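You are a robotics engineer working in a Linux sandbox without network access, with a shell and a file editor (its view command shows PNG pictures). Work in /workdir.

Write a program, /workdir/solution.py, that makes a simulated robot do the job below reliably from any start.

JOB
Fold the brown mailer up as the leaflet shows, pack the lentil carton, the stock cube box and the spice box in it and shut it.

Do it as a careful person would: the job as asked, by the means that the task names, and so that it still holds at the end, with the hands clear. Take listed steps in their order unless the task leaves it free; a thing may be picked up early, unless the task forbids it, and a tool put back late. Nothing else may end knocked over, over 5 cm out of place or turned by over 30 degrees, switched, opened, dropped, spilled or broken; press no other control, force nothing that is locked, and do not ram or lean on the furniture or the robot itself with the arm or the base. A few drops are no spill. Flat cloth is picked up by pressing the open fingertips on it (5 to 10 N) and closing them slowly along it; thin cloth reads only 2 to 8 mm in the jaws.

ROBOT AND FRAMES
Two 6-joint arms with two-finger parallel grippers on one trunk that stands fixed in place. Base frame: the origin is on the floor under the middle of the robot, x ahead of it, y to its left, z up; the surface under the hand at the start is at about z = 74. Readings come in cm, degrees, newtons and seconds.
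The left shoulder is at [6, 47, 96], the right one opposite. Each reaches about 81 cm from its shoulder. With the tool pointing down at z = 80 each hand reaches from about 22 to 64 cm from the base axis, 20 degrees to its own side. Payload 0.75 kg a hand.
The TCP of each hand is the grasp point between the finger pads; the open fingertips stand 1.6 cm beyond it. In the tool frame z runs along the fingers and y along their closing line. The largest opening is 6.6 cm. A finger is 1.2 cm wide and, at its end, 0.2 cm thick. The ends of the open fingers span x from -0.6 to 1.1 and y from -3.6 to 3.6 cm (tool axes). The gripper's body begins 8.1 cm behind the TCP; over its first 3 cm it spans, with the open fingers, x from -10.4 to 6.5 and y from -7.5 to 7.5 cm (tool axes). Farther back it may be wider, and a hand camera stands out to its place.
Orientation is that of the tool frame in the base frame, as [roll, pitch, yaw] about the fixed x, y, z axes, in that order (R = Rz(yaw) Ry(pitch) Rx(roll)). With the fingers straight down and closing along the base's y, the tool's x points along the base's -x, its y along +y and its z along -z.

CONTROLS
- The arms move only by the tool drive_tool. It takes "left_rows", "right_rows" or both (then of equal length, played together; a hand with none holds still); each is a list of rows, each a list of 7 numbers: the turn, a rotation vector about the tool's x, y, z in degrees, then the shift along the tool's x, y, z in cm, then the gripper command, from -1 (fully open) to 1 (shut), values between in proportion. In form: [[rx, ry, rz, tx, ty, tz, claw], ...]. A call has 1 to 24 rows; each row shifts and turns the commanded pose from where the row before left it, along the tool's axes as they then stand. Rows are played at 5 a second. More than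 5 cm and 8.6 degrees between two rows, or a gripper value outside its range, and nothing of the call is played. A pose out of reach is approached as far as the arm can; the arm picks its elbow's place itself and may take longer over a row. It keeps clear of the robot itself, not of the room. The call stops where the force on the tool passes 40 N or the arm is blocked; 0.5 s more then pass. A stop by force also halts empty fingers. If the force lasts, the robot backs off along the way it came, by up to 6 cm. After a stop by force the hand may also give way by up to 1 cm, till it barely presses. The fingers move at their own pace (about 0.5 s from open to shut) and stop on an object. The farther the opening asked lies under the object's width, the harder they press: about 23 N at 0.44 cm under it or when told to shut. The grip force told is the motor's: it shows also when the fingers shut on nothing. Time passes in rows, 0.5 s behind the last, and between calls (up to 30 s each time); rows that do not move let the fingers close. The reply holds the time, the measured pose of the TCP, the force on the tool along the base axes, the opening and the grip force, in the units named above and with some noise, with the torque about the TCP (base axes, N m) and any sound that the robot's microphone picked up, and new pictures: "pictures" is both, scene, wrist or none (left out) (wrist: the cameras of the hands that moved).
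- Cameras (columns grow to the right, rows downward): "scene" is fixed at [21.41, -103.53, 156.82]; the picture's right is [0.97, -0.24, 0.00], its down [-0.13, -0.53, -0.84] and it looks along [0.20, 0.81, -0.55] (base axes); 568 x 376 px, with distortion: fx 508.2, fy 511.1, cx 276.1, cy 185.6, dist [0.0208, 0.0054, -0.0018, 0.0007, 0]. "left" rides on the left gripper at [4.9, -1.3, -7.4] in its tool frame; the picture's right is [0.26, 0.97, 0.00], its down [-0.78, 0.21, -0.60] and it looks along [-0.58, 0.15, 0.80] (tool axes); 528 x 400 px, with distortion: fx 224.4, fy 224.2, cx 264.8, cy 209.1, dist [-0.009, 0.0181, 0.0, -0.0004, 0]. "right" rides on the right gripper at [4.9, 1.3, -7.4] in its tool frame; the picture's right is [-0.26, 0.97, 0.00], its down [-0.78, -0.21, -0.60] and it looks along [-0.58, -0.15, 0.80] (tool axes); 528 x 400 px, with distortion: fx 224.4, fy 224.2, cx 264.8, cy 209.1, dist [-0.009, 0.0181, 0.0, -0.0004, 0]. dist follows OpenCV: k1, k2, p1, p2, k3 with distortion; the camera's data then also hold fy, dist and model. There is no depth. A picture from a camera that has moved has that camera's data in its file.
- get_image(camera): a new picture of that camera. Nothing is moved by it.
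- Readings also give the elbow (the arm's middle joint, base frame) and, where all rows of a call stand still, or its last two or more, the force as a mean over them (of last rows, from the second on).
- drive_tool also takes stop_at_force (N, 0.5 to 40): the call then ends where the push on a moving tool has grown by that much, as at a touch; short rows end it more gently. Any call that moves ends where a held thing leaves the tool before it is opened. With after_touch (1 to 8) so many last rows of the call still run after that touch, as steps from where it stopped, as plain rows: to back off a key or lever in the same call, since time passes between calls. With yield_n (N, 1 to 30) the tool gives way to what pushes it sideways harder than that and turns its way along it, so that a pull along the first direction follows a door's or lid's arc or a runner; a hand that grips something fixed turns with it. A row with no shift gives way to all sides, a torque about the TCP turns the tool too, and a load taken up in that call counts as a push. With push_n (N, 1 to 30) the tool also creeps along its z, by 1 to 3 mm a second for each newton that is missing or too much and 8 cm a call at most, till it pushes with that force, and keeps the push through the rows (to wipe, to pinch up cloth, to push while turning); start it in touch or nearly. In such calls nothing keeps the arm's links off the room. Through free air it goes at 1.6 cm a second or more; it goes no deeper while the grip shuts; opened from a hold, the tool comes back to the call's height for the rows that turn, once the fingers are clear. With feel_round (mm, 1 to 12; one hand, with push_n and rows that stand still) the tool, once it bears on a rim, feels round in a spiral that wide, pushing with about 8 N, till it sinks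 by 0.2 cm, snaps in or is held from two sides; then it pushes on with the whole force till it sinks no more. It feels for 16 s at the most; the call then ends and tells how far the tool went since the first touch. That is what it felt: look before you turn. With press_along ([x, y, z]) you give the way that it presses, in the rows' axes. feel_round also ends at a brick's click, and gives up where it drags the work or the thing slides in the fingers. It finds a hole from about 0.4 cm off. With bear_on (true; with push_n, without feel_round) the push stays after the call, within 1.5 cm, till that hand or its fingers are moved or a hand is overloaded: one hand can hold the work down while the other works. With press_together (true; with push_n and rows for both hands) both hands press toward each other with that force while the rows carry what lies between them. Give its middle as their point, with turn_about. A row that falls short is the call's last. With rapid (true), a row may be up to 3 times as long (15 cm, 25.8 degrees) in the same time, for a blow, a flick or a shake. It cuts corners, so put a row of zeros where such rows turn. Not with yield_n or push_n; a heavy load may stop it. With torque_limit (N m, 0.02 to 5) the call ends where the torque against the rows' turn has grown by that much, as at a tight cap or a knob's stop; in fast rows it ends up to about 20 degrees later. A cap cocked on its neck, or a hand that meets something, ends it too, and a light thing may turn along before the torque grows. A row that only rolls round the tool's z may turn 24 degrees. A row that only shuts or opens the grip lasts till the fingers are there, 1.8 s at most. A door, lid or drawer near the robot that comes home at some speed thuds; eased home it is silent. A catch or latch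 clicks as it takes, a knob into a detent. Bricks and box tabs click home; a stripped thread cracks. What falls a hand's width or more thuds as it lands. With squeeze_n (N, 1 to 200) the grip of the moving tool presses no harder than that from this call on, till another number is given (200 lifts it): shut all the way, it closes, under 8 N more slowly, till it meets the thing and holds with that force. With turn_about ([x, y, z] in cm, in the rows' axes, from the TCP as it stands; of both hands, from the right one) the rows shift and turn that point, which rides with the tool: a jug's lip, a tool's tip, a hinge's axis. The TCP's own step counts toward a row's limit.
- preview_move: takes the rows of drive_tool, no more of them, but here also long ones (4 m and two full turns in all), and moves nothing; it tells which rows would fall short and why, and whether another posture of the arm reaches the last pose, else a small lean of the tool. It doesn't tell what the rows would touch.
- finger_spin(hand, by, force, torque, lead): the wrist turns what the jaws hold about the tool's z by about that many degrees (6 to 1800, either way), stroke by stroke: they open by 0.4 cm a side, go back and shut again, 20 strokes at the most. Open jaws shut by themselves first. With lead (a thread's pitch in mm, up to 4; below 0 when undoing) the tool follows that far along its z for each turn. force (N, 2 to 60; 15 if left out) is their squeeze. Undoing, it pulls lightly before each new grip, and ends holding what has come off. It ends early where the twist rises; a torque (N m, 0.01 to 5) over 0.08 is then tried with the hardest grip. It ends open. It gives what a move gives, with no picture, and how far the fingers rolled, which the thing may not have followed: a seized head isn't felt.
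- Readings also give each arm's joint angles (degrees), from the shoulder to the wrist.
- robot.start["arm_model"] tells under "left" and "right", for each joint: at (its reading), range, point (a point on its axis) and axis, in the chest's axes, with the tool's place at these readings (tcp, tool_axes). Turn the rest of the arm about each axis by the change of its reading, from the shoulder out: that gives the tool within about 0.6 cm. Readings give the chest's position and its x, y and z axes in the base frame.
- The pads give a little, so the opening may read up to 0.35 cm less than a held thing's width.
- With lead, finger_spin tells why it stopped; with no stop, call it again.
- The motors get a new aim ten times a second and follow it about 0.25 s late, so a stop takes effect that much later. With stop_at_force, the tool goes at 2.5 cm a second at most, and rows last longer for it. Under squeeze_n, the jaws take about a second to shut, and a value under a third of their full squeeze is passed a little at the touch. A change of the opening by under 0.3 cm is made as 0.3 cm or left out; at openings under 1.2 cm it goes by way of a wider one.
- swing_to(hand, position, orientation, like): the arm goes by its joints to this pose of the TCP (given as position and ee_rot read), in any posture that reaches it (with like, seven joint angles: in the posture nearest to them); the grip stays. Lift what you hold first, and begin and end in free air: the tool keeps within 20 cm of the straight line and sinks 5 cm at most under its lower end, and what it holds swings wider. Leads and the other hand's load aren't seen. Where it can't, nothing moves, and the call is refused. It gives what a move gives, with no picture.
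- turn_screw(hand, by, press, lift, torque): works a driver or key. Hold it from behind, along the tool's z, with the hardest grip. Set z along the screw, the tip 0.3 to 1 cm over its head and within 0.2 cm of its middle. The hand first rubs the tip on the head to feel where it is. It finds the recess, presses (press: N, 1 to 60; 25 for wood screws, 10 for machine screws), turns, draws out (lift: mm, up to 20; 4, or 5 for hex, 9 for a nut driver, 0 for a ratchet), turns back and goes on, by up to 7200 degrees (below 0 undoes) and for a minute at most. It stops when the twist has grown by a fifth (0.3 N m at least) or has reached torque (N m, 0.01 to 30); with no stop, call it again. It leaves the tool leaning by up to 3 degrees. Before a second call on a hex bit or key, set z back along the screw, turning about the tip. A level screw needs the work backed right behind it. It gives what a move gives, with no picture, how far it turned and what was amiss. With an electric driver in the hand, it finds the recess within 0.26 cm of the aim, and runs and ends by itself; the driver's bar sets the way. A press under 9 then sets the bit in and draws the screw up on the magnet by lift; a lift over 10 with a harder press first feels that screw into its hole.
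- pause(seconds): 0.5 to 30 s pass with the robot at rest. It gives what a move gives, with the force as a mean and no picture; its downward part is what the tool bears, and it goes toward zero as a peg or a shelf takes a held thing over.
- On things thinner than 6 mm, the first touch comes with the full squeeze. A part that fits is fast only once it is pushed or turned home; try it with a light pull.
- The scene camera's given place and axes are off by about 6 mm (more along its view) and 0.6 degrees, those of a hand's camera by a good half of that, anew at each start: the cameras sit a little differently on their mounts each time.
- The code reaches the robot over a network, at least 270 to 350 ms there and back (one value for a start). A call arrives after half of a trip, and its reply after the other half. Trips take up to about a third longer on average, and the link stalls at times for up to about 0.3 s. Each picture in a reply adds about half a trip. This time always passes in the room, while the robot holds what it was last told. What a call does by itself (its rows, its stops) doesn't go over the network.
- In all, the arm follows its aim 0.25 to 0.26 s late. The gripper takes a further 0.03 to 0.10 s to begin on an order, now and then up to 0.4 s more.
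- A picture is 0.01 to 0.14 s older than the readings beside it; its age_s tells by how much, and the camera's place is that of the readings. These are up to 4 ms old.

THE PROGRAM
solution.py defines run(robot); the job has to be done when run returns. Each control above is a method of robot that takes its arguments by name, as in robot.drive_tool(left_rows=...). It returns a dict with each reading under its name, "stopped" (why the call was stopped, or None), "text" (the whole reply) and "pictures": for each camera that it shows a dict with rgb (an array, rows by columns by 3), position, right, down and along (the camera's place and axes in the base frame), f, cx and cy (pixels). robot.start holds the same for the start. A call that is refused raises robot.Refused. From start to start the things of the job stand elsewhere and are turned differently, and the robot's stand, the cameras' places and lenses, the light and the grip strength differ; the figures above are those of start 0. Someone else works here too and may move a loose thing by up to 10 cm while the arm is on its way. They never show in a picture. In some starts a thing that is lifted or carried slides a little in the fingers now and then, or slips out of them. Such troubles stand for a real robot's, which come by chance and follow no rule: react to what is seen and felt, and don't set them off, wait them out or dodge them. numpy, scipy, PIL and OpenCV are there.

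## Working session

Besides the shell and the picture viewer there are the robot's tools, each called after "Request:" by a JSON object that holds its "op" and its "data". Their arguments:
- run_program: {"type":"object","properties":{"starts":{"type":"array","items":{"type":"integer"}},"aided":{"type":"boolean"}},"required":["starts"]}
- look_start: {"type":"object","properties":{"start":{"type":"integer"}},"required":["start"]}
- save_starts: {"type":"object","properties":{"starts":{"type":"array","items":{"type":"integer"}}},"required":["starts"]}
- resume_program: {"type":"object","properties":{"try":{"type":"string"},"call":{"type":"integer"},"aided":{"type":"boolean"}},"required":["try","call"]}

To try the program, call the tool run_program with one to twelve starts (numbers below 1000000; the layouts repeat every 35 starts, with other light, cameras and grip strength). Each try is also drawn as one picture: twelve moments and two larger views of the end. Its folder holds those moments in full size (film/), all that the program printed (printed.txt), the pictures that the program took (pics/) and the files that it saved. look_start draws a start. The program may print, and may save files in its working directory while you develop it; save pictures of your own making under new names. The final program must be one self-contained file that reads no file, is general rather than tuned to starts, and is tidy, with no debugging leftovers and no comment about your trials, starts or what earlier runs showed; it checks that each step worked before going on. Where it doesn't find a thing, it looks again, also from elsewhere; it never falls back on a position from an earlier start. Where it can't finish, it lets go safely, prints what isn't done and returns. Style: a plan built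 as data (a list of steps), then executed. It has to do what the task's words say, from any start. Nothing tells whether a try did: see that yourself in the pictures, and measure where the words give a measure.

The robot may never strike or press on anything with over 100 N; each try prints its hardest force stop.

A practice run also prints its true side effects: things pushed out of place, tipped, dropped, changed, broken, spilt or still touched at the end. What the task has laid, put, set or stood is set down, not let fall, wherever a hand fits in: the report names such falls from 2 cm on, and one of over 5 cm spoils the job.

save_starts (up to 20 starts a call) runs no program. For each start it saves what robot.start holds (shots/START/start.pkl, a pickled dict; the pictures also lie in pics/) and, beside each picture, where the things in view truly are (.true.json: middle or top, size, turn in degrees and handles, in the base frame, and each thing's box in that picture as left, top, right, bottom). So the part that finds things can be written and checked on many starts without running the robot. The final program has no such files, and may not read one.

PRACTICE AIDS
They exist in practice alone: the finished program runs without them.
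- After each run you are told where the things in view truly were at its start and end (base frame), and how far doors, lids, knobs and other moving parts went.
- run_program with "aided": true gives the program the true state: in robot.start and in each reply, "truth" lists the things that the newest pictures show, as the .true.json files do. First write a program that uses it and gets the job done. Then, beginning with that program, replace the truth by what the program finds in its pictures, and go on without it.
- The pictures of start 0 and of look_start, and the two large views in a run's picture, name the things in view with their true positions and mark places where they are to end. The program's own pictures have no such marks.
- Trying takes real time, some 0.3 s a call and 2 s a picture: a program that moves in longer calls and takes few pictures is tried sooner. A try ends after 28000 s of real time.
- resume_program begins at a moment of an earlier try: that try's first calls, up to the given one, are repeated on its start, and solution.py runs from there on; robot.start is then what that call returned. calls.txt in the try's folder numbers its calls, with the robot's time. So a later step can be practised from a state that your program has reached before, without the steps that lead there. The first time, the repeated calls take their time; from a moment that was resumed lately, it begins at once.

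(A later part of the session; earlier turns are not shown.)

```bash
cd /workdir && cat src/a_geom.py src/b_model.py src/d_arm.py
```

```text
"""Fold a roll-end mailer, pack three small boxes in it and shut it, with two soft arms.

Lengths are in cm and angles in degrees.  The mailer's frame has its origin on the table under the
middle of the floor panel, x toward the lid, y to the left and z up.
"""
import re
from contextlib import suppress
from typing import Callable, NamedTuple

import cv2
import numpy as np
from scipy.ndimage import map_coordinates

TABLE = 74.0
HANDS = ("left", "right")
SIDE = {"left": 1, "right": -1}
X, Y, Z = np.eye(3)


class Failed(Exception):
    """A step could not be done."""


# ---------------------------------------------------------------- geometry

def vec(*values):
    return np.array(values, float)


def unit(v):
    v = np.asarray(v, float)
    return v / np.linalg.norm(v, axis=-1, keepdims=True)


def sind(angle):
    return np.sin(np.radians(angle))


def cosd(angle):
    return np.cos(np.radians(angle))


def turn(rotvec):
    """The rotation matrix of a rotation vector in degrees."""
    return cv2.Rodrigues(np.radians(np.asarray(rotvec, float)))[0]


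def rotvec(matrix):
    return np.degrees(cv2.Rodrigues(np.ascontiguousarray(matrix))[0].ravel())


def rot_x(angle):
    return turn([angle, 0, 0])


def rot_y(angle):
    return turn([0, angle, 0])


def rot_z(angle):
    return turn([0, 0, angle])


def nearest_rotation(matrix):
    u, _, vt = np.linalg.svd(np.asarray(matrix, float))
    return u @ vt


class Frame:
    """A place with three axes."""

    def __init__(self, p=(0, 0, 0), R=None):
        self.p = np.asarray(p, float)
        self.R = np.eye(3) if R is None else R

    def __matmul__(self, other):
        return Frame(self.p + self.R @ other.p, self.R @ other.R)

    def inverse(self):
        return Frame(-self.R.T @ self.p, self.R.T)

    def out(self, points):
        """Points of this frame, in the frame it is given in."""
        return np.asarray(points, float) @ self.R.T + self.p

    def into(self, points):
        return (np.asarray(points, float) - self.p) @ self.R

    def nudged(self, six):
        """Shifted by the first three numbers and turned by the last three, in its own axes."""
        return self @ Frame(six[:3], turn(six[3:]))

    @property
    def yaw(self):
        return np.degrees(np.arctan2(self.R[1, 0], self.R[0, 0]))

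    def shifted(self, x, y, yaw):
        """Slid over the table and turned about the upright."""
        return Frame(self.p + vec(x, y, 0), rot_z(yaw) @ self.R)

    def toward(self, other, share):
        return Frame(self.p + share * (other.p - self.p), self.R @ turn(share * rotvec(self.R.T @ other.R)))


def on_table(x, y, yaw):
    return Frame([x, y, TABLE], rot_z(yaw))


def near(a, b, distance, angle):
    gap = a.inverse() @ b
    return np.hypot(*gap.p[:2]) < distance and abs(gap.yaw) < angle


def least_squares(residuals, x, rounds=4):
    """Gauss-Newton steps; returns the solution and its information matrix."""
    x = np.array(x, float)
    for _ in range(rounds):
        r = residuals(x)
        J = np.array([residuals(x + 1e-4 * e) - r for e in np.eye(len(x))]).T / 1e-4
        information = J.T @ J
        x -= np.linalg.solve(information + 1e-9 * np.eye(len(x)), J.T @ r)
    return x, information


def climb(score, x, steps, scales):
    """Changes one number at a time, by ever smaller steps, while the score grows."""
    x = np.array(x, float)
    best = score(x)
    for scale in scales:
        for _ in range(8):
            before = best
            for change in np.r_[np.diag(steps), -np.diag(steps)] * scale:
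                result = score(x + change)
                if result > best:
                    best, x = result, x + change
            if best == before:
                break
    return x, best

# ---------------------------------------------------------------- the mailer

CARD = 0.3
RIM = 6.1


def both_halves(half):
    return half + [(x, -y) for x, y in reversed(half)]


def make_panels():
    """name: (parent, a point of the crease, its axis, outline), all as the blank lies flat."""
    panels = {
        "floor": (None, None, None, both_halves([(-5.9, 9.82), (5.9, 9.82)])),
        "front": ("floor", (-5.9, 0), (0, 1, 0), both_halves([(-10.65, 0.3), (-11.05, 0.87), (-11.68, 1.05),
                                                             (-11.68, 9.5), (-5.9, 9.5)])),
        "back": ("floor", (5.9, 0), (0, -1, 0), both_halves([(5.9, 9.5), (11.7, 9.5)])),
        "lid": ("back", (11.7, 0), (0, -1, 0), both_halves([(11.7, 8.72), (23.18, 8.72)])),
        "flap": ("lid", (23.18, 0), (0, -1, 0), both_halves([(23.18, 8.25), (26.1, 8.25), (27.06, 8.05),
                                                            (27.72, 7.63), (28.17, 6.97), (28.4, 5.94)])),
    }
    ear = [(6.35, 9.5), (6.35, 14.7), (6.72, 15.03), (9.93, 15.03), (11.3, 12.55), (11.5, 9.5)]
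    wing = [(12.1, 8.72), (12.3, 9.64), (12.77, 10.5), (13.76, 11.59), (15.4, 12.78), (16.97, 13.63),
            (20.83, 13.6), (22.55, 8.72)]
    for hand, s in SIDE.items():
        for name, parent, crease, outline in (
                ("front ear", "front", 9.5, [(-x, y) for x, y in ear]),
                ("back ear", "back", 9.5, ear),
                ("outer", "floor", 9.82, [(-6.02, 9.82), (-6.02, 15.63), (6.02, 15.63), (6.02, 9.82)]),
                ("top", hand + " outer", 15.63, [(-5.68, 15.63), (-5.68, 16.32), (5.68, 16.32), (5.68, 15.63)]),
                ("inner", hand + " top", 16.32, [(-5.66, 16.32), (-5.33, 21.97), (5.33, 21.97), (5.66, 16.32)]),
                ("wing", "lid", 8.72, wing)):
            panels[f"{hand} {name}"] = (parent, (0, s * crease), (s, 0, 0), [(x, s * y) for x, y in outline])
    return panels


PANELS = make_panels()
TABS = [(x, s * 22.1) for x in (-3.1, 3.1) for s in (1, -1)]


def panel_frames(angles):
    """For each panel, the frame that takes its points from the flat blank to where they are now."""
    frames = {}
    for name, (parent, point, axis, _) in PANELS.items():
        if parent is None:
            frames[name] = Frame()
        else:
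            R = turn(angles.get(name, 0.0) * np.array(axis))
            pivot = vec(*point, CARD / 2)
            frames[name] = frames[parent] @ Frame(pivot - R @ pivot, R)
    return frames


def outline_raster(outline, scale=20):
    raster = np.zeros((50 * scale, 50 * scale), np.uint8)
    cv2.fillPoly(raster, [np.round((np.array(outline) + (15, 25)) * scale * 16).astype(np.int32)], 1, shift=4)
    return raster > 0


RASTERS = {name: outline_raster(panel[3]) for name, panel in PANELS.items()}


def in_panel(name, points):
    """Which points of the flat blank lie in this panel."""
    index = np.clip(np.round((points[..., :2] + (15, 25)) * 20), 0, 999).astype(int)
    return RASTERS[name][index[..., 1], index[..., 0]]


def panel_edges(name, step=0.45):
    """Points along a panel's outline, with the outward direction at each."""
    outline = np.c_[PANELS[name][3], np.full(len(PANELS[name][3]), CARD / 2)]
    points, outward = [], []
    for a, b in zip(outline, np.roll(outline, -1, axis=0)):
        count = max(1, int(np.linalg.norm(b - a) / step))
        normal = unit(np.cross(b - a, [0, 0, 1]))
        if in_panel(name, (a + b) / 2 + 0.15 * normal):
            normal = -normal
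        for share in (np.arange(count) + 0.5) / count:
            point = a + share * (b - a)
            if not any(abs(point[0] - x) < 1.5 and abs(point[1] - y) < 0.3 for x, y in TABS):
                points.append(point)
                outward.append(normal)
    return np.array(points), np.array(outward)


EDGES = {name: panel_edges(name) for name in PANELS}


def first_hit(frames, origin, rays):
    """How far along each ray the first panel lies (inf for none), and that panel's number."""
    depth = np.full(rays.shape[:-1], np.inf)
    which = np.full(rays.shape[:-1], -1)
    for number, (name, frame) in enumerate(frames.items()):
        start, along = frame.into(origin), rays @ frame.R
        t = (CARD / 2 - start[2]) / np.where(abs(along[..., 2]) < 1e-6, 1e-6, along[..., 2])
        hit = (t > 0) & (t < depth) & in_panel(name, start + t[..., None] * along)
        depth[hit], which[hit] = t[hit], number
    return depth, which


# ---------------------------------------------------------------- arms

JOINTS = [0, 1, 3, 4, 5, 6]
TIP = Frame([0.4, 0, 1.68])
WIDEST = 6.6
FRICTION = vec(0.15, 0, 0.38, 0.17, 0.21, 0.12)
FRICTION_PER_LEVER = vec(0, 0.0165, 0, 0, 0, 0)
SAG_PER_LEVER = vec(0, 0.022, 0.016, 0.047, 0.025, 0)
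STIFFNESS = vec(110, 670, 575, 200, 95, 26)


def read_frame(reply, hand):
    roll, pitch, yaw = reply[hand + "_ee_rot"]
    return Frame(reply[hand + "_position"], rot_z(yaw) @ rot_y(pitch) @ rot_x(roll))


def roll_pitch_yaw(R):
    return np.degrees([np.arctan2(R[2, 1], R[2, 2]), -np.arcsin(R[2, 0]), np.arctan2(R[1, 0], R[0, 0])]).tolist()


class Arm:
    """The kinematics of one arm, and what has been learnt about how far its readings are off."""

    def __init__(self, hand, start):
        model = start["arm_model"][hand]
        chest = Frame(start["chest position"], nearest_rotation(np.array(start["chest axes"]).T))
        self.hand = hand
        self.rest = np.array(model["at"])[JOINTS]
        self.limits = np.array(model["range"])[JOINTS]
        self.points = chest.out(np.array(model["point"])[JOINTS])
        self.axes = unit(np.array(model["axis"])[JOINTS] @ chest.R.T)
        self.rest_tool = chest @ Frame(model["tcp"], nearest_rotation(np.array(model["tool_axes"]).T))
        self.errors = np.zeros(12)
        self.joints = self.rest
        self.read(start)
        self.mount = self.nominal(self.joints).inverse() @ given_frame(start["pictures"][hand])
        self.command = read_frame(start, hand)
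        self.aim = self.joints.copy()
        self.lag = np.zeros(6)
        self.push = np.zeros(3)
        self.opening = WIDEST

    def read(self, reply):
        guess = np.array(reply[self.hand + "_joint angles"])[JOINTS]
        exact, _ = self.solve(read_frame(reply, self.hand), guess)
        self.joints = exact if abs(exact - guess).max() < 1 else guess
        self.width = reply[self.hand + "_width"]
        self.force = np.array(reply[self.hand + "_wrist_force"])

    def chain(self, joints):
        frame, points, axes = Frame(), [], []
        for point, axis, angle in zip(self.points, self.axes, joints - self.rest):
            points.append(frame.out(point))
            axes.append(frame.R @ axis)
            R = turn(axis * angle)
            frame = frame @ Frame(point - R @ point, R)
        return frame @ self.rest_tool, np.array(points), np.array(axes)

    def nominal(self, joints):
        return self.chain(joints)[0]

    def solve(self, tool, joints):
        """Joint angles near the given ones that put the tool there, and by how much they miss."""
        for _ in range(60):
            now, points, axes = self.chain(joints)
            miss = np.r_[tool.p - now.p, 20 * np.radians(rotvec(tool.R @ now.R.T))]
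            if np.linalg.norm(miss) < 0.003:
                break
            J = np.r_[np.cross(axes, now.p - points).T, 20 * axes.T]
            step = np.degrees(np.linalg.solve(J.T @ J + 0.3 * np.eye(6), J.T @ miss))
            joints = np.clip(joints + step * min(1, 15 / abs(step).max()), *self.limits.T)
        return joints, np.linalg.norm(miss)

    def levers(self, joints):
        """The lever of the hand's weight about each joint."""
        tool, points, axes = self.chain(joints)
        return (np.cross(tool.out([0, 0, -10]) - points, [0, 0, -1]) * axes).sum(axis=1)

    def friction(self, joints):
        """By how much each joint trails its command."""
        return FRICTION + FRICTION_PER_LEVER * abs(self.levers(joints))

    def lead(self, lag, joints, new):
        """How far the command has to be ahead of each joint after this step."""
        friction = self.friction(new)
        return np.clip(lag + 8 * (new - joints), -friction, friction)

    def slip(self, joints, errors):
        """True minus read joint angles: an offset for each, and a sag that grows with the lever of the hand."""
        sag = np.zeros(6)
        sag[[1, 2, 4]] = errors[6:9] * self.levers(joints)[[1, 2, 4]] / (50, 30, 10)
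        return errors[:6] + sag

    def true_tool(self, joints, errors=None):
        errors = self.errors if errors is None else errors
        return self.nominal(joints + self.slip(joints, errors)) @ Frame(errors[9:12])

    def joints_for(self, tip, near):
        """The readings at which the fingertips truly stand there."""
        true, miss = self.solve(tip @ TIP.inverse() @ Frame(-self.errors[9:12]), near + self.slip(near, self.errors))
        return true - self.slip(true - self.errors[:6], self.errors), miss

    def posture_for(self, tip, wrist=1):
        """Readings for that pose with the wrist bent the usual way (1) or the other way (-1), if there are any."""
        for roll in (0, -120, 120):
            joints, miss = self.joints_for(tip, vec(35, 30, 110, 30 if wrist > 0 else -90, 45 * wrist, roll))
            if miss < 0.1 and joints[4] * wrist > 0:
                return joints
        return None

    def margin(self, tip):
        """How many degrees that pose lies from the joints' limits and from a straight or twisted wrist."""
        joints = self.posture_for(tip)
        if joints is None:
            return -1
        return min(joints[4], 135 - abs(joints[3]), *(joints - self.limits[:, 0]), *(self.limits[:, 1] - joints))

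    def command_for(self, joints, lag, push):
        """The pose to ask for, so that the soft joints come to these angles and the tips push with that force."""
        tool, points, axes = self.chain(joints)
        give = np.cross(axes, tool.out(TIP.p) - points) @ push / STIFFNESS
        return self.nominal(joints + lag - SAG_PER_LEVER * self.levers(joints) + give)

    def row_to(self, frame, opening):
        """The row of drive_tool that takes the command there, or as far as one row may."""
        step = self.command.inverse() @ frame
        spin = rotvec(step.R)
        share = min(1, 8.5 / max(np.linalg.norm(spin), 1e-9), 4.9 / max(np.linalg.norm(step.p), 1e-9))
        self.command, self.opening = self.command.nudged(share * np.r_[step.p, spin]), opening
        return np.r_[share * spin, share * step.p, np.clip(1 - 2 * opening / WIDEST, -1, 1)].tolist()

    @property
    def tip(self):
        return self.true_tool(self.joints) @ TIP
```

Request:
{"op": "run_program", "data": {"starts": [9,19,13,15,6,11,21,22,23,24,25,26], "aided": true}}

```text
start 9: the program ran to its end; ended at 1353 s after 699 calls; force stops 0; side effects: none; picture: runs/071_start9/film.png
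truly, at the start (base frame, cm): brown mailer middle [34.4, -4.4, 74.1], turned -81.0 degrees; lentil carton middle [41.4, 27.6, 74.9], turned -57.0 degrees; brown mailer inside top [34.8, -4.3, 74.3], turned -81.0 degrees; stock cube box middle [47.1, 17.8, 74.9], turned -55.0 degrees; spice box middle [55.4, -20.4, 74.9], turned -55.0 degrees; brown mailer right outer wall middle [36.4, -17.0, 74.1], turned to -0.0 degrees (shut 90.0, open 0.0); brown mailer right front ear middle [27.7, -17.6, 74.1], turned to -0.0 degrees (shut 90.0, open 0.0); brown mailer right wall top middle [36.9, -20.1, 74.1], turned to 0.0 degrees (shut 90.0, open 0.0); brown mailer right inner wall middle [37.4, -23.3, 74.1], turned to 0.0 degrees (shut 90.0, open 0.0); brown mailer front wall middle [25.8, -5.7, 74.1], turned to 0.0 degrees (shut 90.0, open 0.0); brown mailer right back ear middle [44.9, -15.0, 74.1], turned to 0.0 degrees (shut 90.0, open 0.0); brown mailer back wall middle [43.2, -3.0, 74.1], turned to -0.0 degrees (shut 90.0, open 0.0); brown mailer left inner wall middle [31.5, 14.6, 74.1], turned to 0.0 degrees (shut 90.0, open 0.0); brown mailer left wall top middle [32.0, 11.4, 74.1], turned to 0.0 degrees (shut 90.0, open 0.0); brown mailer left outer wall middle [32.5, 8.2, 74.1], turned to -0.0 degrees (shut 90.0, open 0.0); brown mailer left back ear middle [41.1, 8.9, 74.1], turned to 0.0 degrees (shut 90.0, open 0.0)
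truly, at the end (base frame, cm): brown mailer right wall top middle [39.7, -7.9, 80.0], turned to 80.0 degrees (shut 90.0, open 0.0); brown mailer left wall top middle [39.4, 11.1, 80.0], turned to 88.5 degrees (shut 90.0, open 0.0); brown mailer right outer wall middle [39.7, -8.2, 77.1], turned to 89.6 degrees (shut 90.0, open 0.0); brown mailer left outer wall middle [39.4, 11.5, 77.1], turned to 89.5 degrees (shut 90.0, open 0.0); brown mailer right inner wall middle [39.7, -7.5, 77.2], turned to 99.2 degrees (shut 90.0, open 0.0); brown mailer right lid wing middle [39.7, -6.9, 77.6], turned to 96.3 degrees (shut 90.0, open 0.0); brown mailer left inner wall middle [39.4, 10.7, 77.1], turned to 90.8 degrees (shut 90.0, open 0.0); brown mailer left lid wing middle [39.4, 10.2, 77.6], turned to 94.1 degrees (shut 90.0, open 0.0); eight-sided hub middle [26.0, -38.5, 77.9], turned -90.0 degrees; brown mailer lid middle [39.6, 1.6, 79.7], turned to 91.2 degrees (shut 90.0, open 0.0); brown mailer front wall middle [33.6, 1.5, 77.0], turned to 89.3 degrees (shut 90.0, open 0.0); brown mailer tuck flap middle [33.9, 1.5, 76.9], turned to 88.4 degrees (shut 90.0, open 0.0); marble foot middle [40.0, -38.5, 76.7], turned -90.0 degrees; brown mailer back wall middle [45.4, 1.7, 77.1], turned to 91.1 degrees (shut 90.0, open 0.0); yoghurt maker cover middle [34.2, 56.0, 79.6], turned 180.0 degrees; square post middle [54.5, -43.0, 75.2], turned -98.0 degrees
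truly, parts that move: brown mailer right outer wall turns from 90 (shut) to 0 (open) degrees: -0 at the start, -0.2 to 90.5 on the way, 89.6 at the end; brown mailer right front ear turns from 90 (shut) to 0 (open) degrees: -0 at the start, -36.4 to 159.5 on the way, 89.5 at the end; brown mailer right wall top turns from 90 (shut) to 0 (open) degrees: 0 at the start, -0.1 to 98.2 on the way, 80 at the end; brown mailer right inner wall turns from 90 (shut) to 0 (open) degrees: 0 at the start, 0 to 109.8 on the way, 99.2 at the end; brown mailer front wall turns from 90 (shut) to 0 (open) degrees: 0 at the start, 0 to 148.7 on the way, 89.3 at the end; brown mailer right back ear turns from 90 (shut) to 0 (open) degrees: 0 at the start, -14.3 to 161.4 on the way, 89.5 at the end; brown mailer back wall turns from 90 (shut) to 0 (open) degrees: -0 at the start, -0.3 to 148.4 on the way, 91.1 at the end; brown mailer left inner wall turns from 90 (shut) to 0 (open) degrees: 0 at the start, 0 to 110.7 on the way, 90.8 at the end
done

start 19: the program ran to its end; ended at 1065 s after 560 calls; force stops 1, the hardest at 40 N; side effects: none; picture: runs/071_start19/film.png
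truly, at the start (base frame, cm): brown mailer middle [31.0, -2.4, 74.1], turned -100.0 degrees; lentil carton middle [39.4, 33.0, 74.9], turned -97.0 degrees; brown mailer inside top [31.3, -2.5, 74.3], turned -100.0 degrees; stock cube box middle [47.1, 21.1, 74.9], turned -111.0 degrees; spice box middle [52.3, -23.5, 74.9], turned -117.0 degrees; brown mailer left inner wall middle [34.4, 16.4, 74.1], turned to 0.0 degrees (shut 90.0, open 0.0); brown mailer right outer wall middle [28.6, -15.0, 74.1], turned to -0.0 degrees (shut 90.0, open 0.0); brown mailer right back ear middle [37.3, -15.9, 74.1], turned to 0.0 degrees (shut 90.0, open 0.0); brown mailer right wall top middle [28.1, -18.1, 74.1], turned to 0.0 degrees (shut 90.0, open 0.0); brown mailer left wall top middle [33.8, 13.3, 74.1], turned to 0.0 degrees (shut 90.0, open 0.0); brown mailer right inner wall middle [27.5, -21.3, 74.1], turned to 0.0 degrees (shut 90.0, open 0.0); brown mailer left outer wall middle [33.3, 10.1, 74.1], turned to -0.0 degrees (shut 90.0, open 0.0); brown mailer back wall middle [39.6, -4.0, 74.1], turned to -0.0 degrees (shut 90.0, open 0.0); brown mailer right front ear middle [20.2, -12.7, 74.1], turned to -0.0 degrees (shut 90.0, open 0.0); brown mailer left back ear middle [41.7, 7.9, 74.1], turned to 0.0 degrees (shut 90.0, open 0.0); brown mailer right lid wing middle [46.3, -16.2, 74.1], turned to 0.0 degrees (shut 90.0, open 0.0)
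truly, at the end (base frame, cm): brown mailer middle [31.1, -17.6, 74.1], turned 19.0 degrees; lentil carton middle [49.6, 36.7, 74.9], turned -82.0 degrees; brown mailer inside top [31.0, -17.2, 74.3], turned 19.0 degrees; stock cube box middle [55.1, 28.2, 74.9], turned -82.0 degrees; spice box middle [58.0, -21.9, 74.9], turned -89.0 degrees; brown mailer left lid wing middle [19.1, -15.9, 85.8], turned to 1.4 degrees (shut 90.0, open 0.0); brown mailer left wall top middle [22.1, -20.6, 80.0], turned to 87.3 degrees (shut 90.0, open 0.0); brown mailer tuck flap middle [29.5, -12.8, 94.0], turned to 0.2 degrees (shut 90.0, open 0.0); brown mailer left front ear middle [23.1, -23.8, 76.9], turned to 89.7 degrees (shut 90.0, open 0.0); brown mailer lid middle [29.4, -12.4, 85.7], turned to 1.5 degrees (shut 90.0, open 0.0); brown mailer left inner wall middle [22.4, -20.5, 77.1], turned to 92.0 degrees (shut 90.0, open 0.0); brown mailer left outer wall middle [21.8, -20.7, 77.1], turned to 89.5 degrees (shut 90.0, open 0.0); brown mailer front wall middle [33.0, -23.2, 77.0], turned to 89.9 degrees (shut 90.0, open 0.0); eight-sided hub middle [26.0, -38.5, 77.9], turned -90.0 degrees; brown mailer back wall middle [29.2, -12.1, 77.1], turned to 91.3 degrees (shut 90.0, open 0.0); brown mailer right lid wing middle [39.6, -8.9, 85.8], turned to -1.1 degrees (shut 90.0, open 0.0)
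truly, parts that move: brown mailer left inner wall turns from 90 (shut) to 0 (open) degrees: 0 at the start, 0 to 112.1 on the way, 92 at the end; brown mailer right outer wall turns from 90 (shut) to 0 (open) degrees: -0 at the start, -0.3 to 90.5 on the way, 11.7 at the end; brown mailer right back ear turns from 90 (shut) to 0 (open) degrees: 0 at the start, -15.9 to 160.9 on the way, 92.3 at the end; brown mailer right wall top turns from 90 (shut) to 0 (open) degrees: 0 at the start, -0.6 to 98.7 on the way, 20 at the end; brown mailer left wall top turns from 90 (shut) to 0 (open) degrees: 0 at the start, 0 to 98.7 on the way, 87.3 at the end; brown mailer right inner wall turns from 90 (shut) to 0 (open) degrees: 0 at the start, 0 to 101.4 on the way, 51.8 at the end; brown mailer left outer wall turns from 90 (shut) to 0 (open) degrees: -0 at the start, -0.2 to 90.6 on the way, 89.5 at the end; brown mailer back wall turns from 90 (shut) to 0 (open) degrees: -0 at the start, -0 to 149 on the way, 91.3 at the end
FAILED at 17 roll the right side in: the left hand cannot reach [ 24.  -14.1  84.5]

start 13: the program ran to its end; ended at 1636 s after 935 calls; force stops 0; side effects: none; picture: runs/071_start13/film.png
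truly, at the start (base frame, cm): brown mailer middle [29.5, -2.7, 74.1], turned -66.0 degrees; lentil carton middle [40.3, 29.2, 74.9], turned -92.0 degrees; brown mailer inside top [29.9, -2.5, 74.3], turned -66.0 degrees; stock cube box middle [62.0, 10.6, 74.9], turned -76.0 degrees; spice box middle [48.1, -25.2, 74.9], turned -70.0 degrees; brown mailer right back ear middle [42.4, -10.2, 74.1], turned to 0.0 degrees (shut 90.0, open 0.0); brown mailer right outer wall middle [34.8, -14.3, 74.1], turned to -0.0 degrees (shut 90.0, open 0.0); brown mailer right wall top middle [36.1, -17.3, 74.1], turned to 0.0 degrees (shut 90.0, open 0.0); brown mailer right inner wall middle [37.4, -20.2, 74.1], turned to 0.0 degrees (shut 90.0, open 0.0); brown mailer right lid wing middle [50.0, -5.4, 74.1], turned to 0.0 degrees (shut 90.0, open 0.0); brown mailer back wall middle [37.6, 0.9, 74.1], turned to -0.0 degrees (shut 90.0, open 0.0); brown mailer right front ear middle [26.6, -17.3, 74.1], turned to -0.0 degrees (shut 90.0, open 0.0); brown mailer left back ear middle [32.5, 11.9, 74.1], turned to 0.0 degrees (shut 90.0, open 0.0); brown mailer lid middle [45.4, 4.5, 74.1], turned to -0.0 degrees (shut 90.0, open 0.0); brown mailer left wall top middle [23.0, 11.9, 74.1], turned to 0.0 degrees (shut 90.0, open 0.0); brown mailer left lid wing middle [41.1, 14.4, 74.1], turned to 0.0 degrees (shut 90.0, open 0.0)
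truly, at the end (base frame, cm): brown mailer middle [39.9, 1.1, 74.1], turned -93.0 degrees; lentil carton middle [40.2, 6.2, 75.2], turned -96.0 degrees; brown mailer inside top [40.3, 1.0, 74.3], turned -93.0 degrees; stock cube box middle [40.1, -4.1, 75.2], turned -94.0 degrees; spice box middle [39.8, 0.9, 75.2], turned -95.0 degrees; brown mailer left lid wing middle [40.1, 9.7, 81.6], turned to 92.3 degrees (shut 90.0, open 0.0); brown mailer right lid wing middle [39.2, -7.4, 81.6], turned to 96.9 degrees (shut 90.0, open 0.0); brown mailer right wall top middle [39.3, -8.4, 80.0], turned to 82.1 degrees (shut 90.0, open 0.0); brown mailer left wall top middle [40.4, 10.6, 80.0], turned to 84.3 degrees (shut 90.0, open 0.0); brown mailer right outer wall middle [39.3, -8.8, 77.1], turned to 89.6 degrees (shut 90.0, open 0.0); brown mailer left outer wall middle [40.4, 10.9, 77.1], turned to 89.6 degrees (shut 90.0, open 0.0); brown mailer right inner wall middle [39.4, -8.1, 77.2], turned to 97.1 degrees (shut 90.0, open 0.0); brown mailer left inner wall middle [40.4, 10.2, 77.2], turned to 94.9 degrees (shut 90.0, open 0.0); brown mailer tuck flap middle [33.8, 1.4, 85.7], turned to 53.2 degrees (shut 90.0, open 0.0); brown mailer lid middle [40.9, 1.0, 83.2], turned to 53.8 degrees (shut 90.0, open 0.0); eight-sided hub middle [26.0, -38.5, 77.9], turned -90.0 degrees
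truly, parts that move: brown mailer right back ear turns from 90 (shut) to 0 (open) degrees: 0 at the start, -10.7 to 160.2 on the way, 89.5 at the end; brown mailer right outer wall turns from 90 (shut) to 0 (open) degrees: -0 at the start, -0.2 to 90.5 on the way, 89.6 at the end; brown mailer right wall top turns from 90 (shut) to 0 (open) degrees: 0 at the start, -0.3 to 98.8 on the way, 82.1 at the end; brown mailer right inner wall turns from 90 (shut) to 0 (open) degrees: 0 at the start, 0 to 109.3 on the way, 97.1 at the end; brown mailer right lid wing turns from 90 (shut) to 0 (open) degrees: 0 at the start, -1.5 to 168.1 on the way, 96.9 at the end; brown mailer back wall turns from 90 (shut) to 0 (open) degrees: -0 at the start, -0 to 146.4 on the way, 91.2 at the end; brown mailer right front ear turns from 90 (shut) to 0 (open) degrees: -0 at the start, -35.5 to 160.2 on the way, 89.5 at the end; brown mailer left back ear turns from 90 (shut) to 0 (open) degrees: 0 at the start, -36.7 to 160.3 on the way, 89.5 at the end
FAILED at 29 shut the lid: it does not look right

start 15: the program ran to its end; ended at 1357 s after 714 calls; force stops 0; side effects: none; picture: runs/071_start15/film.png
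truly, at the start (base frame, cm): brown mailer middle [32.6, -7.4, 74.1], turned -62.0 degrees; lentil carton middle [42.3, 30.7, 74.9], turned -53.0 degrees; brown mailer inside top [33.0, -7.2, 74.3], turned -62.0 degrees; stock cube box middle [42.4, 18.3, 74.9], turned -99.0 degrees; spice box middle [56.9, -23.3, 74.9], turned -75.0 degrees; brown mailer right outer wall middle [38.6, -18.7, 74.1], turned to -0.0 degrees (shut 90.0, open 0.0); brown mailer right wall top middle [40.1, -21.5, 74.1], turned to 0.0 degrees (shut 90.0, open 0.0); brown mailer right inner wall middle [41.6, -24.4, 74.1], turned to 0.0 degrees (shut 90.0, open 0.0); brown mailer right front ear middle [30.7, -22.2, 74.1], turned to -0.0 degrees (shut 90.0, open 0.0); brown mailer right back ear middle [46.0, -14.0, 74.1], turned to 0.0 degrees (shut 90.0, open 0.0); brown mailer front wall middle [24.9, -11.5, 74.1], turned to 0.0 degrees (shut 90.0, open 0.0); brown mailer back wall middle [40.4, -3.3, 74.1], turned to -0.0 degrees (shut 90.0, open 0.0); marble foot middle [40.0, -38.5, 76.7], turned -90.0 degrees; eight-sided hub middle [26.0, -38.5, 77.9], turned -90.0 degrees; brown mailer right lid wing middle [53.2, -8.8, 74.1], turned to 0.0 degrees (shut 90.0, open 0.0); brown mailer left back ear middle [34.6, 7.3, 74.1], turned to 0.0 degrees (shut 90.0, open 0.0)
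truly, at the end (base frame, cm): brown mailer right wall top middle [40.2, -8.7, 80.0], turned to 81.4 degrees (shut 90.0, open 0.0); brown mailer left wall top middle [39.7, 10.3, 80.0], turned to 87.0 degrees (shut 90.0, open 0.0); brown mailer right outer wall middle [40.2, -9.1, 77.1], turned to 89.6 degrees (shut 90.0, open 0.0); brown mailer left outer wall middle [39.6, 10.6, 77.1], turned to 89.5 degrees (shut 90.0, open 0.0); brown mailer right inner wall middle [40.1, -8.4, 77.2], turned to 97.9 degrees (shut 90.0, open 0.0); brown mailer left inner wall middle [39.7, 9.9, 77.1], turned to 92.3 degrees (shut 90.0, open 0.0); brown mailer right lid wing middle [40.1, -7.6, 77.6], turned to 98.5 degrees (shut 90.0, open 0.0); brown mailer left lid wing middle [39.7, 9.2, 77.6], turned to 97.5 degrees (shut 90.0, open 0.0); eight-sided hub middle [26.0, -38.5, 77.9], turned -90.0 degrees; brown mailer lid middle [39.9, 0.8, 79.7], turned to 91.1 degrees (shut 90.0, open 0.0); brown mailer front wall middle [34.0, 0.6, 77.0], turned to 89.2 degrees (shut 90.0, open 0.0); brown mailer tuck flap middle [34.3, 0.6, 76.9], turned to 88.4 degrees (shut 90.0, open 0.0); marble foot middle [40.0, -38.5, 76.7], turned -90.0 degrees; brown mailer back wall middle [45.7, 0.9, 77.1], turned to 91.2 degrees (shut 90.0, open 0.0); square post middle [54.5, -43.0, 75.2], turned -98.0 degrees; yoghurt maker cover middle [34.2, 56.0, 79.6], turned 180.0 degrees
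truly, parts that move: brown mailer right outer wall turns from 90 (shut) to 0 (open) degrees: -0 at the start, -0.2 to 90.5 on the way, 89.6 at the end; brown mailer right wall top turns from 90 (shut) to 0 (open) degrees: 0 at the start, -0.1 to 98.7 on the way, 81.4 at the end; brown mailer right inner wall turns from 90 (shut) to 0 (open) degrees: 0 at the start, 0 to 109.1 on the way, 97.9 at the end; brown mailer right front ear turns from 90 (shut) to 0 (open) degrees: -0 at the start, -37.2 to 159 on the way, 89.5 at the end; brown mailer right back ear turns from 90 (shut) to 0 (open) degrees: 0 at the start, -15.2 to 162.3 on the way, 89.5 at the end; brown mailer front wall turns from 90 (shut) to 0 (open) degrees: 0 at the start, 0 to 149.3 on the way, 89.2 at the end; brown mailer back wall turns from 90 (shut) to 0 (open) degrees: -0 at the start, -0 to 148.8 on the way, 91.2 at the end; brown mailer right lid wing turns from 90 (shut) to 0 (open) degrees: 0 at the start, -1.5 to 171.1 on the way, 98.5 at the end
done

start 6: the program ran to its end; ended at 1427 s after 711 calls; force stops 0; side effects: none; picture: runs/071_start6/film.png
truly, at the start (base frame, cm): brown mailer middle [29.8, 1.0, 74.1], turned -74.0 degrees; lentil carton middle [42.3, 23.9, 74.9], turned -113.0 degrees; stock cube box middle [52.4, 22.4, 74.9], turned -86.0 degrees; spice box middle [58.7, -8.1, 74.9], turned -80.0 degrees; brown mailer right wall top middle [34.1, -14.4, 74.1], turned to 0.0 degrees (shut 90.0, open 0.0); brown mailer right inner wall middle [35.0, -17.4, 74.1], turned to 0.0 degrees (shut 90.0, open 0.0); brown mailer right back ear middle [41.4, -8.3, 74.1], turned to 0.0 degrees (shut 90.0, open 0.0); brown mailer right outer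 wall middle [33.2, -11.2, 74.1], turned to -0.0 degrees (shut 90.0, open 0.0); brown mailer right lid wing middle [49.6, -4.6, 74.1], turned to 0.0 degrees (shut 90.0, open 0.0); brown mailer back wall middle [38.2, 3.4, 74.1], turned to -0.0 degrees (shut 90.0, open 0.0); brown mailer lid middle [46.5, 5.8, 74.1], turned to -0.0 degrees (shut 90.0, open 0.0); brown mailer left lid wing middle [43.7, 16.2, 74.1], turned to 0.0 degrees (shut 90.0, open 0.0); brown mailer front wall middle [21.3, -1.3, 74.1], turned to 0.0 degrees (shut 90.0, open 0.0); brown mailer left back ear middle [34.8, 15.0, 74.1], turned to 0.0 degrees (shut 90.0, open 0.0); yoghurt maker cover middle [34.2, 56.0, 79.6], turned 180.0 degrees; marble foot middle [40.0, -38.5, 76.7], turned -90.0 degrees
truly, at the end (base frame, cm): brown mailer right wall top middle [40.0, -8.3, 80.0], turned to 82.6 degrees (shut 90.0, open 0.0); brown mailer left wall top middle [39.8, 10.7, 80.0], turned to 85.5 degrees (shut 90.0, open 0.0); brown mailer right outer wall middle [40.0, -8.7, 77.1], turned to 89.6 degrees (shut 90.0, open 0.0); brown mailer right inner wall middle [40.0, -8.0, 77.2], turned to 96.7 degrees (shut 90.0, open 0.0); brown mailer left outer wall middle [39.8, 11.0, 77.1], turned to 89.5 degrees (shut 90.0, open 0.0); brown mailer right lid wing middle [40.0, -7.2, 77.6], turned to 99.6 degrees (shut 90.0, open 0.0); brown mailer left inner wall middle [39.8, 10.3, 77.2], turned to 93.8 degrees (shut 90.0, open 0.0); brown mailer left lid wing middle [39.8, 9.8, 77.6], turned to 92.4 degrees (shut 90.0, open 0.0); eight-sided hub middle [26.0, -38.5, 77.9], turned -90.0 degrees; brown mailer lid middle [40.0, 1.2, 79.7], turned to 91.1 degrees (shut 90.0, open 0.0); brown mailer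 front wall middle [34.0, 1.1, 77.0], turned to 89.2 degrees (shut 90.0, open 0.0); brown mailer tuck flap middle [34.3, 1.1, 76.9], turned to 88.5 degrees (shut 90.0, open 0.0); marble foot middle [40.0, -38.5, 76.7], turned -90.0 degrees; brown mailer back wall middle [45.8, 1.2, 77.1], turned to 91.2 degrees (shut 90.0, open 0.0); yoghurt maker cover middle [34.2, 56.0, 79.6], turned 180.0 degrees; square post middle [54.5, -43.0, 75.2], turned -98.0 degrees
truly, parts that move: brown mailer right wall top turns from 90 (shut) to 0 (open) degrees: 0 at the start, -0.1 to 98.5 on the way, 82.6 at the end; brown mailer right inner wall turns from 90 (shut) to 0 (open) degrees: 0 at the start, 0 to 107.7 on the way, 96.7 at the end; brown mailer right back ear turns from 90 (shut) to 0 (open) degrees: 0 at the start, -16.2 to 161.3 on the way, 89.5 at the end; brown mailer right outer wall turns from 90 (shut) to 0 (open) degrees: -0 at the start, -0.2 to 90.5 on the way, 89.6 at the end; brown mailer right lid wing turns from 90 (shut) to 0 (open) degrees: 0 at the start, -1.5 to 172 on the way, 99.6 at the end; brown mailer back wall turns from 90 (shut) to 0 (open) degrees: -0 at the start, -0.1 to 149.1 on the way, 91.2 at the end; brown mailer lid turns from 90 (shut) to 0 (open) degrees: -0 at the start, -5 to 91.1 on the way, 91.1 at the end; brown mailer left lid wing turns from 90 (shut) to 0 (open) degrees: 0 at the start, 0 to 160.5 on the way, 92.4 at the end
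done

start 11: the program ran to its end; ended at 1417 s after 728 calls; force stops 0; side effects: none; picture: runs/071_start11/film.png
truly, at the start (base frame, cm): brown mailer middle [33.0, 0.4, 74.1], turned -112.0 degrees; lentil carton middle [39.3, 28.5, 74.9], turned -56.0 degrees; brown mailer inside top [33.4, 0.2, 74.3], turned -112.0 degrees; stock cube box middle [54.8, 17.5, 74.9], turned -68.0 degrees; spice box middle [49.9, -24.4, 74.9], turned -124.0 degrees; brown mailer left inner wall middle [40.3, 18.1, 74.1], turned to 0.0 degrees (shut 90.0, open 0.0); brown mailer left wall top middle [39.1, 15.1, 74.1], turned to 0.0 degrees (shut 90.0, open 0.0); brown mailer left outer wall middle [37.9, 12.1, 74.1], turned to -0.0 degrees (shut 90.0, open 0.0); brown mailer left front ear middle [29.6, 14.9, 74.1], turned to -0.0 degrees (shut 90.0, open 0.0); brown mailer left back ear middle [45.6, 8.2, 74.1], turned to 0.0 degrees (shut 90.0, open 0.0); brown mailer right back ear middle [36.4, -14.1, 74.1], turned to 0.0 degrees (shut 90.0, open 0.0); brown mailer right outer wall middle [28.2, -11.4, 74.1], turned to -0.0 degrees (shut 90.0, open 0.0); brown mailer left lid wing middle [53.4, 3.7, 74.1], turned to 0.0 degrees (shut 90.0, open 0.0); brown mailer right wall top middle [26.9, -14.4, 74.1], turned to 0.0 degrees (shut 90.0, open 0.0); brown mailer right inner wall middle [25.7, -17.4, 74.1], turned to 0.0 degrees (shut 90.0, open 0.0); brown mailer front wall middle [24.9, 3.7, 74.1], turned to 0.0 degrees (shut 90.0, open 0.0)
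truly, at the end (base frame, cm): brown mailer left wall top middle [38.7, 10.9, 80.0], turned to 86.0 degrees (shut 90.0, open 0.0); brown mailer right wall top middle [39.9, -8.1, 80.0], turned to 81.0 degrees (shut 90.0, open 0.0); brown mailer left outer wall middle [38.7, 11.3, 77.1], turned to 89.5 degrees (shut 90.0, open 0.0); brown mailer right outer wall middle [39.9, -8.4, 77.1], turned to 89.6 degrees (shut 90.0, open 0.0); brown mailer left inner wall middle [38.7, 10.6, 77.1], turned to 93.3 degrees (shut 90.0, open 0.0); brown mailer left lid wing middle [38.8, 10.0, 77.6], turned to 93.0 degrees (shut 90.0, open 0.0); brown mailer right inner wall middle [39.9, -7.7, 77.2], turned to 98.2 degrees (shut 90.0, open 0.0); brown mailer right lid wing middle [39.9, -6.9, 77.6], turned to 98.6 degrees (shut 90.0, open 0.0); eight-sided hub middle [26.0, -38.5, 77.9], turned -90.0 degrees; brown mailer front wall middle [33.4, 1.1, 77.0], turned to 89.3 degrees (shut 90.0, open 0.0); brown mailer lid middle [39.4, 1.4, 79.7], turned to 91.4 degrees (shut 90.0, open 0.0); brown mailer tuck flap middle [33.7, 1.1, 76.9], turned to 88.1 degrees (shut 90.0, open 0.0); marble foot middle [40.0, -38.5, 76.7], turned -90.0 degrees; brown mailer back wall middle [45.2, 1.8, 77.1], turned to 90.9 degrees (shut 90.0, open 0.0); yoghurt maker cover middle [34.2, 56.0, 79.6], turned 180.0 degrees; square post middle [54.5, -43.0, 75.2], turned -98.0 degrees
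truly, parts that move: brown mailer left inner wall turns from 90 (shut) to 0 (open) degrees: 0 at the start, -0.6 to 99.4 on the way, 93.3 at the end; brown mailer left wall top turns from 90 (shut) to 0 (open) degrees: 0 at the start, -0.1 to 98.9 on the way, 86 at the end; brown mailer left outer wall turns from 90 (shut) to 0 (open) degrees: -0 at the start, -0.2 to 90.5 on the way, 89.5 at the end; brown mailer left front ear turns from 90 (shut) to 0 (open) degrees: -0 at the start, -29.3 to 161.9 on the way, 89.5 at the end; brown mailer left back ear turns from 90 (shut) to 0 (open) degrees: 0 at the start, -38.5 to 161.1 on the way, 89.5 at the end; brown mailer right back ear turns from 90 (shut) to 0 (open) degrees: 0 at the start, -16.5 to 160.7 on the way, 89.5 at the end; brown mailer right outer wall turns from 90 (shut) to 0 (open) degrees: -0 at the start, -0.2 to 90.5 on the way, 89.6 at the end; brown mailer left lid wing turns from 90 (shut) to 0 (open) degrees: 0 at the start, 0 to 161.7 on the way, 93 at the end
done

start 21: the program ran to its end; ended at 206 s after 177 calls; force stops 0; side effects: none; picture: runs/071_start21/film.png
truly, at the start (base frame, cm): brown mailer middle [30.0, -0.3, 74.1], turned -93.0 degrees; lentil carton middle [40.6, 31.7, 74.9], turned -73.0 degrees; brown mailer inside top [30.4, -0.3, 74.3], turned -93.0 degrees; stock cube box middle [45.7, 21.7, 74.9], turned -60.0 degrees; spice box middle [49.0, -25.6, 74.9], turned -79.0 degrees; brown mailer left inner wall middle [31.0, 18.9, 74.1], turned to 0.0 degrees (shut 90.0, open 0.0); brown mailer left back ear middle [39.3, 11.4, 74.1], turned to 0.0 degrees (shut 90.0, open 0.0); brown mailer left wall top middle [30.8, 15.7, 74.1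], turned to 0.0 degrees (shut 90.0, open 0.0); brown mailer left outer wall middle [30.7, 12.5, 74.1], turned to -0.0 degrees (shut 90.0, open 0.0); brown mailer left lid wing middle [48.1, 9.6, 74.1], turned to 0.0 degrees (shut 90.0, open 0.0); brown mailer left front ear middle [22.0, 12.3, 74.1], turned to -0.0 degrees (shut 90.0, open 0.0); brown mailer right outer wall middle [29.3, -13.0, 74.1], turned to -0.0 degrees (shut 90.0, open 0.0); brown mailer right wall top middle [29.2, -16.2, 74.1], turned to 0.0 degrees (shut 90.0, open 0.0); brown mailer right front ear middle [20.7, -11.9, 74.1], turned to -0.0 degrees (shut 90.0, open 0.0); brown mailer back wall middle [38.8, -0.7, 74.1], turned to -0.0 degrees (shut 90.0, open 0.0); brown mailer right inner wall middle [29.0, -19.4, 74.1], turned to 0.0 degrees (shut 90.0, open 0.0)
truly, at the end (base frame, cm): brown mailer middle [30.0, -0.3, 74.1], turned -93.0 degrees; lentil carton middle [49.9, 37.2, 74.9], turned -81.0 degrees; brown mailer inside top [30.4, -0.3, 74.3], turned -93.0 degrees; stock cube box middle [55.5, 28.9, 74.9], turned -80.0 degrees; spice box middle [49.0, -25.6, 74.9], turned -79.0 degrees; brown mailer left inner wall middle [31.0, 18.9, 74.1], turned to 0.0 degrees (shut 90.0, open 0.0); brown mailer left wall top middle [30.8, 15.7, 74.1], turned to 0.0 degrees (shut 90.0, open 0.0); brown mailer left outer wall middle [30.7, 12.5, 74.1], turned to -0.0 degrees (shut 90.0, open 0.0); brown mailer left front ear middle [22.0, 12.3, 74.1], turned to -0.0 degrees (shut 90.0, open 0.0); brown mailer left back ear middle [39.3, 11.4, 74.1], turned to 0.0 degrees (shut 90.0, open 0.0); brown mailer front wall middle [21.2, 0.2, 74.1], turned to 0.0 degrees (shut 90.0, open 0.0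); brown mailer left lid wing middle [48.1, 9.6, 74.1], turned to 0.0 degrees (shut 90.0, open 0.0); brown mailer back wall middle [38.8, -0.7, 74.1], turned to -0.0 degrees (shut 90.0, open 0.0); brown mailer lid middle [47.4, -1.2, 74.1], turned to -0.0 degrees (shut 90.0, open 0.0); yoghurt maker cover middle [34.2, 56.0, 79.6], turned 180.0 degrees; dowel middle [24.0, -58.0, 75.8], turned 0.0 degrees
truly, parts that move: brown mailer left inner wall turns from 90 (shut) to 0 (open) degrees: 0 at the start, 0 to 0 on the way, 0 at the end; brown mailer left back ear turns from 90 (shut) to 0 (open) degrees: 0 at the start, 0 to 0 on the way, 0 at the end; brown mailer left wall top turns from 90 (shut) to 0 (open) degrees: 0 at the start, 0 to 0 on the way, 0 at the end; brown mailer left outer wall turns from 90 (shut) to 0 (open) degrees: -0 at the start, -0 to -0 on the way, -0 at the end; brown mailer left lid wing turns from 90 (shut) to 0 (open) degrees: 0 at the start, 0 to 0 on the way, 0 at the end; brown mailer left front ear turns from 90 (shut) to 0 (open) degrees: -0 at the start, -0 to -0 on the way, -0 at the end; brown mailer right outer wall turns from 90 (shut) to 0 (open) degrees: -0 at the start, -0 to -0 on the way, -0 at the end; brown mailer right wall top turns from 90 (shut) to 0 (open) degrees: 0 at the start, 0 to 0 on the way, 0 at the end
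FAILED at 2 set the stock cube box aside: the stock cube box is not to be seen

start 22: the program ran to its end; ended at 984 s after 548 calls; force stops 1, the hardest at 40 N; side effects: none; picture: runs/071_start22/film.png
truly, at the start (base frame, cm): brown mailer middle [34.6, -3.6, 74.1], turned -81.0 degrees; lentil carton middle [49.8, 31.4, 74.9], turned -119.0 degrees; brown mailer inside top [35.0, -3.5, 74.3], turned -81.0 degrees; stock cube box middle [51.5, 20.6, 74.9], turned -106.0 degrees; spice box middle [52.1, -25.0, 74.9], turned -102.0 degrees; brown mailer right outer wall middle [36.6, -16.2, 74.1], turned to -0.0 degrees (shut 90.0, open 0.0); brown mailer right front ear middle [27.9, -16.9, 74.1], turned to -0.0 degrees (shut 90.0, open 0.0); brown mailer right wall top middle [37.1, -19.4, 74.1], turned to 0.0 degrees (shut 90.0, open 0.0); brown mailer front wall middle [25.9, -5.0, 74.1], turned to 0.0 degrees (shut 90.0, open 0.0); brown mailer left inner wall middle [31.6, 15.4, 74.1], turned to 0.0 degrees (shut 90.0, open 0.0); brown mailer right back ear middle [45.1, -14.2, 74.1], turned to 0.0 degrees (shut 90.0, open 0.0); brown mailer right inner wall middle [37.6, -22.5, 74.1], turned to 0.0 degrees (shut 90.0, open 0.0); brown mailer left wall top middle [32.1, 12.2, 74.1], turned to 0.0 degrees (shut 90.0, open 0.0); brown mailer back wall middle [43.3, -2.2, 74.1], turned to -0.0 degrees (shut 90.0, open 0.0); brown mailer left outer wall middle [32.6, 9.0, 74.1], turned to -0.0 degrees (shut 90.0, open 0.0); brown mailer left back ear middle [41.3, 9.7, 74.1], turned to 0.0 degrees (shut 90.0, open 0.0)
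truly, at the end (base frame, cm): brown mailer middle [30.8, -13.4, 74.1], turned 9.0 degrees; lentil carton middle [50.0, 36.3, 74.9], turned -82.0 degrees; brown mailer inside top [30.8, -13.0, 74.3], turned 9.0 degrees; stock cube box middle [55.7, 27.9, 74.9], turned -81.0 degrees; spice box middle [58.0, -22.5, 74.9], turned -90.0 degrees; brown mailer left wall top middle [21.4, -14.9, 79.9], turned to 90.8 degrees (shut 90.0, open 0.0); brown mailer left front ear middle [22.0, -18.2, 77.0], turned to 89.5 degrees (shut 90.0, open 0.0); brown mailer front wall middle [31.8, -19.3, 77.0], turned to 89.1 degrees (shut 90.0, open 0.0); brown mailer left lid wing middle [19.2, -9.8, 85.8], turned to 1.4 degrees (shut 90.0, open 0.0); brown mailer left outer wall middle [21.1, -15.0, 77.1], turned to 89.5 degrees (shut 90.0, open 0.0); brown mailer tuck flap middle [30.0, -8.3, 94.0], turned to -0.0 degrees (shut 90.0, open 0.0); brown mailer lid middle [29.9, -8.0, 85.7], turned to 1.2 degrees (shut 90.0, open 0.0); brown mailer back wall middle [29.9, -7.6, 77.1], turned to 91.3 degrees (shut 90.0, open 0.0); brown mailer right front ear middle [40.7, -15.2, 77.0], turned to 90.5 degrees (shut 90.0, open 0.0); brown mailer right lid wing middle [40.6, -6.2, 85.8], turned to -1.1 degrees (shut 90.0, open 0.0); marble foot middle [40.0, -38.5, 76.7], turned -90.0 degrees
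truly, parts that move: brown mailer right outer wall turns from 90 (shut) to 0 (open) degrees: -0 at the start, -0.2 to 90.5 on the way, 12.6 at the end; brown mailer right front ear turns from 90 (shut) to 0 (open) degrees: -0 at the start, -37.2 to 160.9 on the way, 90.5 at the end; brown mailer right wall top turns from 90 (shut) to 0 (open) degrees: 0 at the start, -0.2 to 98.1 on the way, 57.5 at the end; brown mailer front wall turns from 90 (shut) to 0 (open) degrees: 0 at the start, 0 to 149.4 on the way, 89.1 at the end; brown mailer left inner wall turns from 90 (shut) to 0 (open) degrees: 0 at the start, 0 to 109.2 on the way, 88.5 at the end; brown mailer right back ear turns from 90 (shut) to 0 (open) degrees: 0 at the start, -17 to 162.3 on the way, 89.2 at the end; brown mailer right inner wall turns from 90 (shut) to 0 (open) degrees: 0 at the start, 0 to 96.6 on the way, 53.9 at the end; brown mailer left wall top turns from 90 (shut) to 0 (open) degrees: 0 at the start, 0 to 98.8 on the way, 90.8 at the end
FAILED at 17 roll the right side in: the left hand cannot reach [ 22.7 -15.5  83.5]

start 23: the program ran to its end; ended at 1135 s after 592 calls; force stops 0; side effects: none; picture: runs/071_start23/film.png
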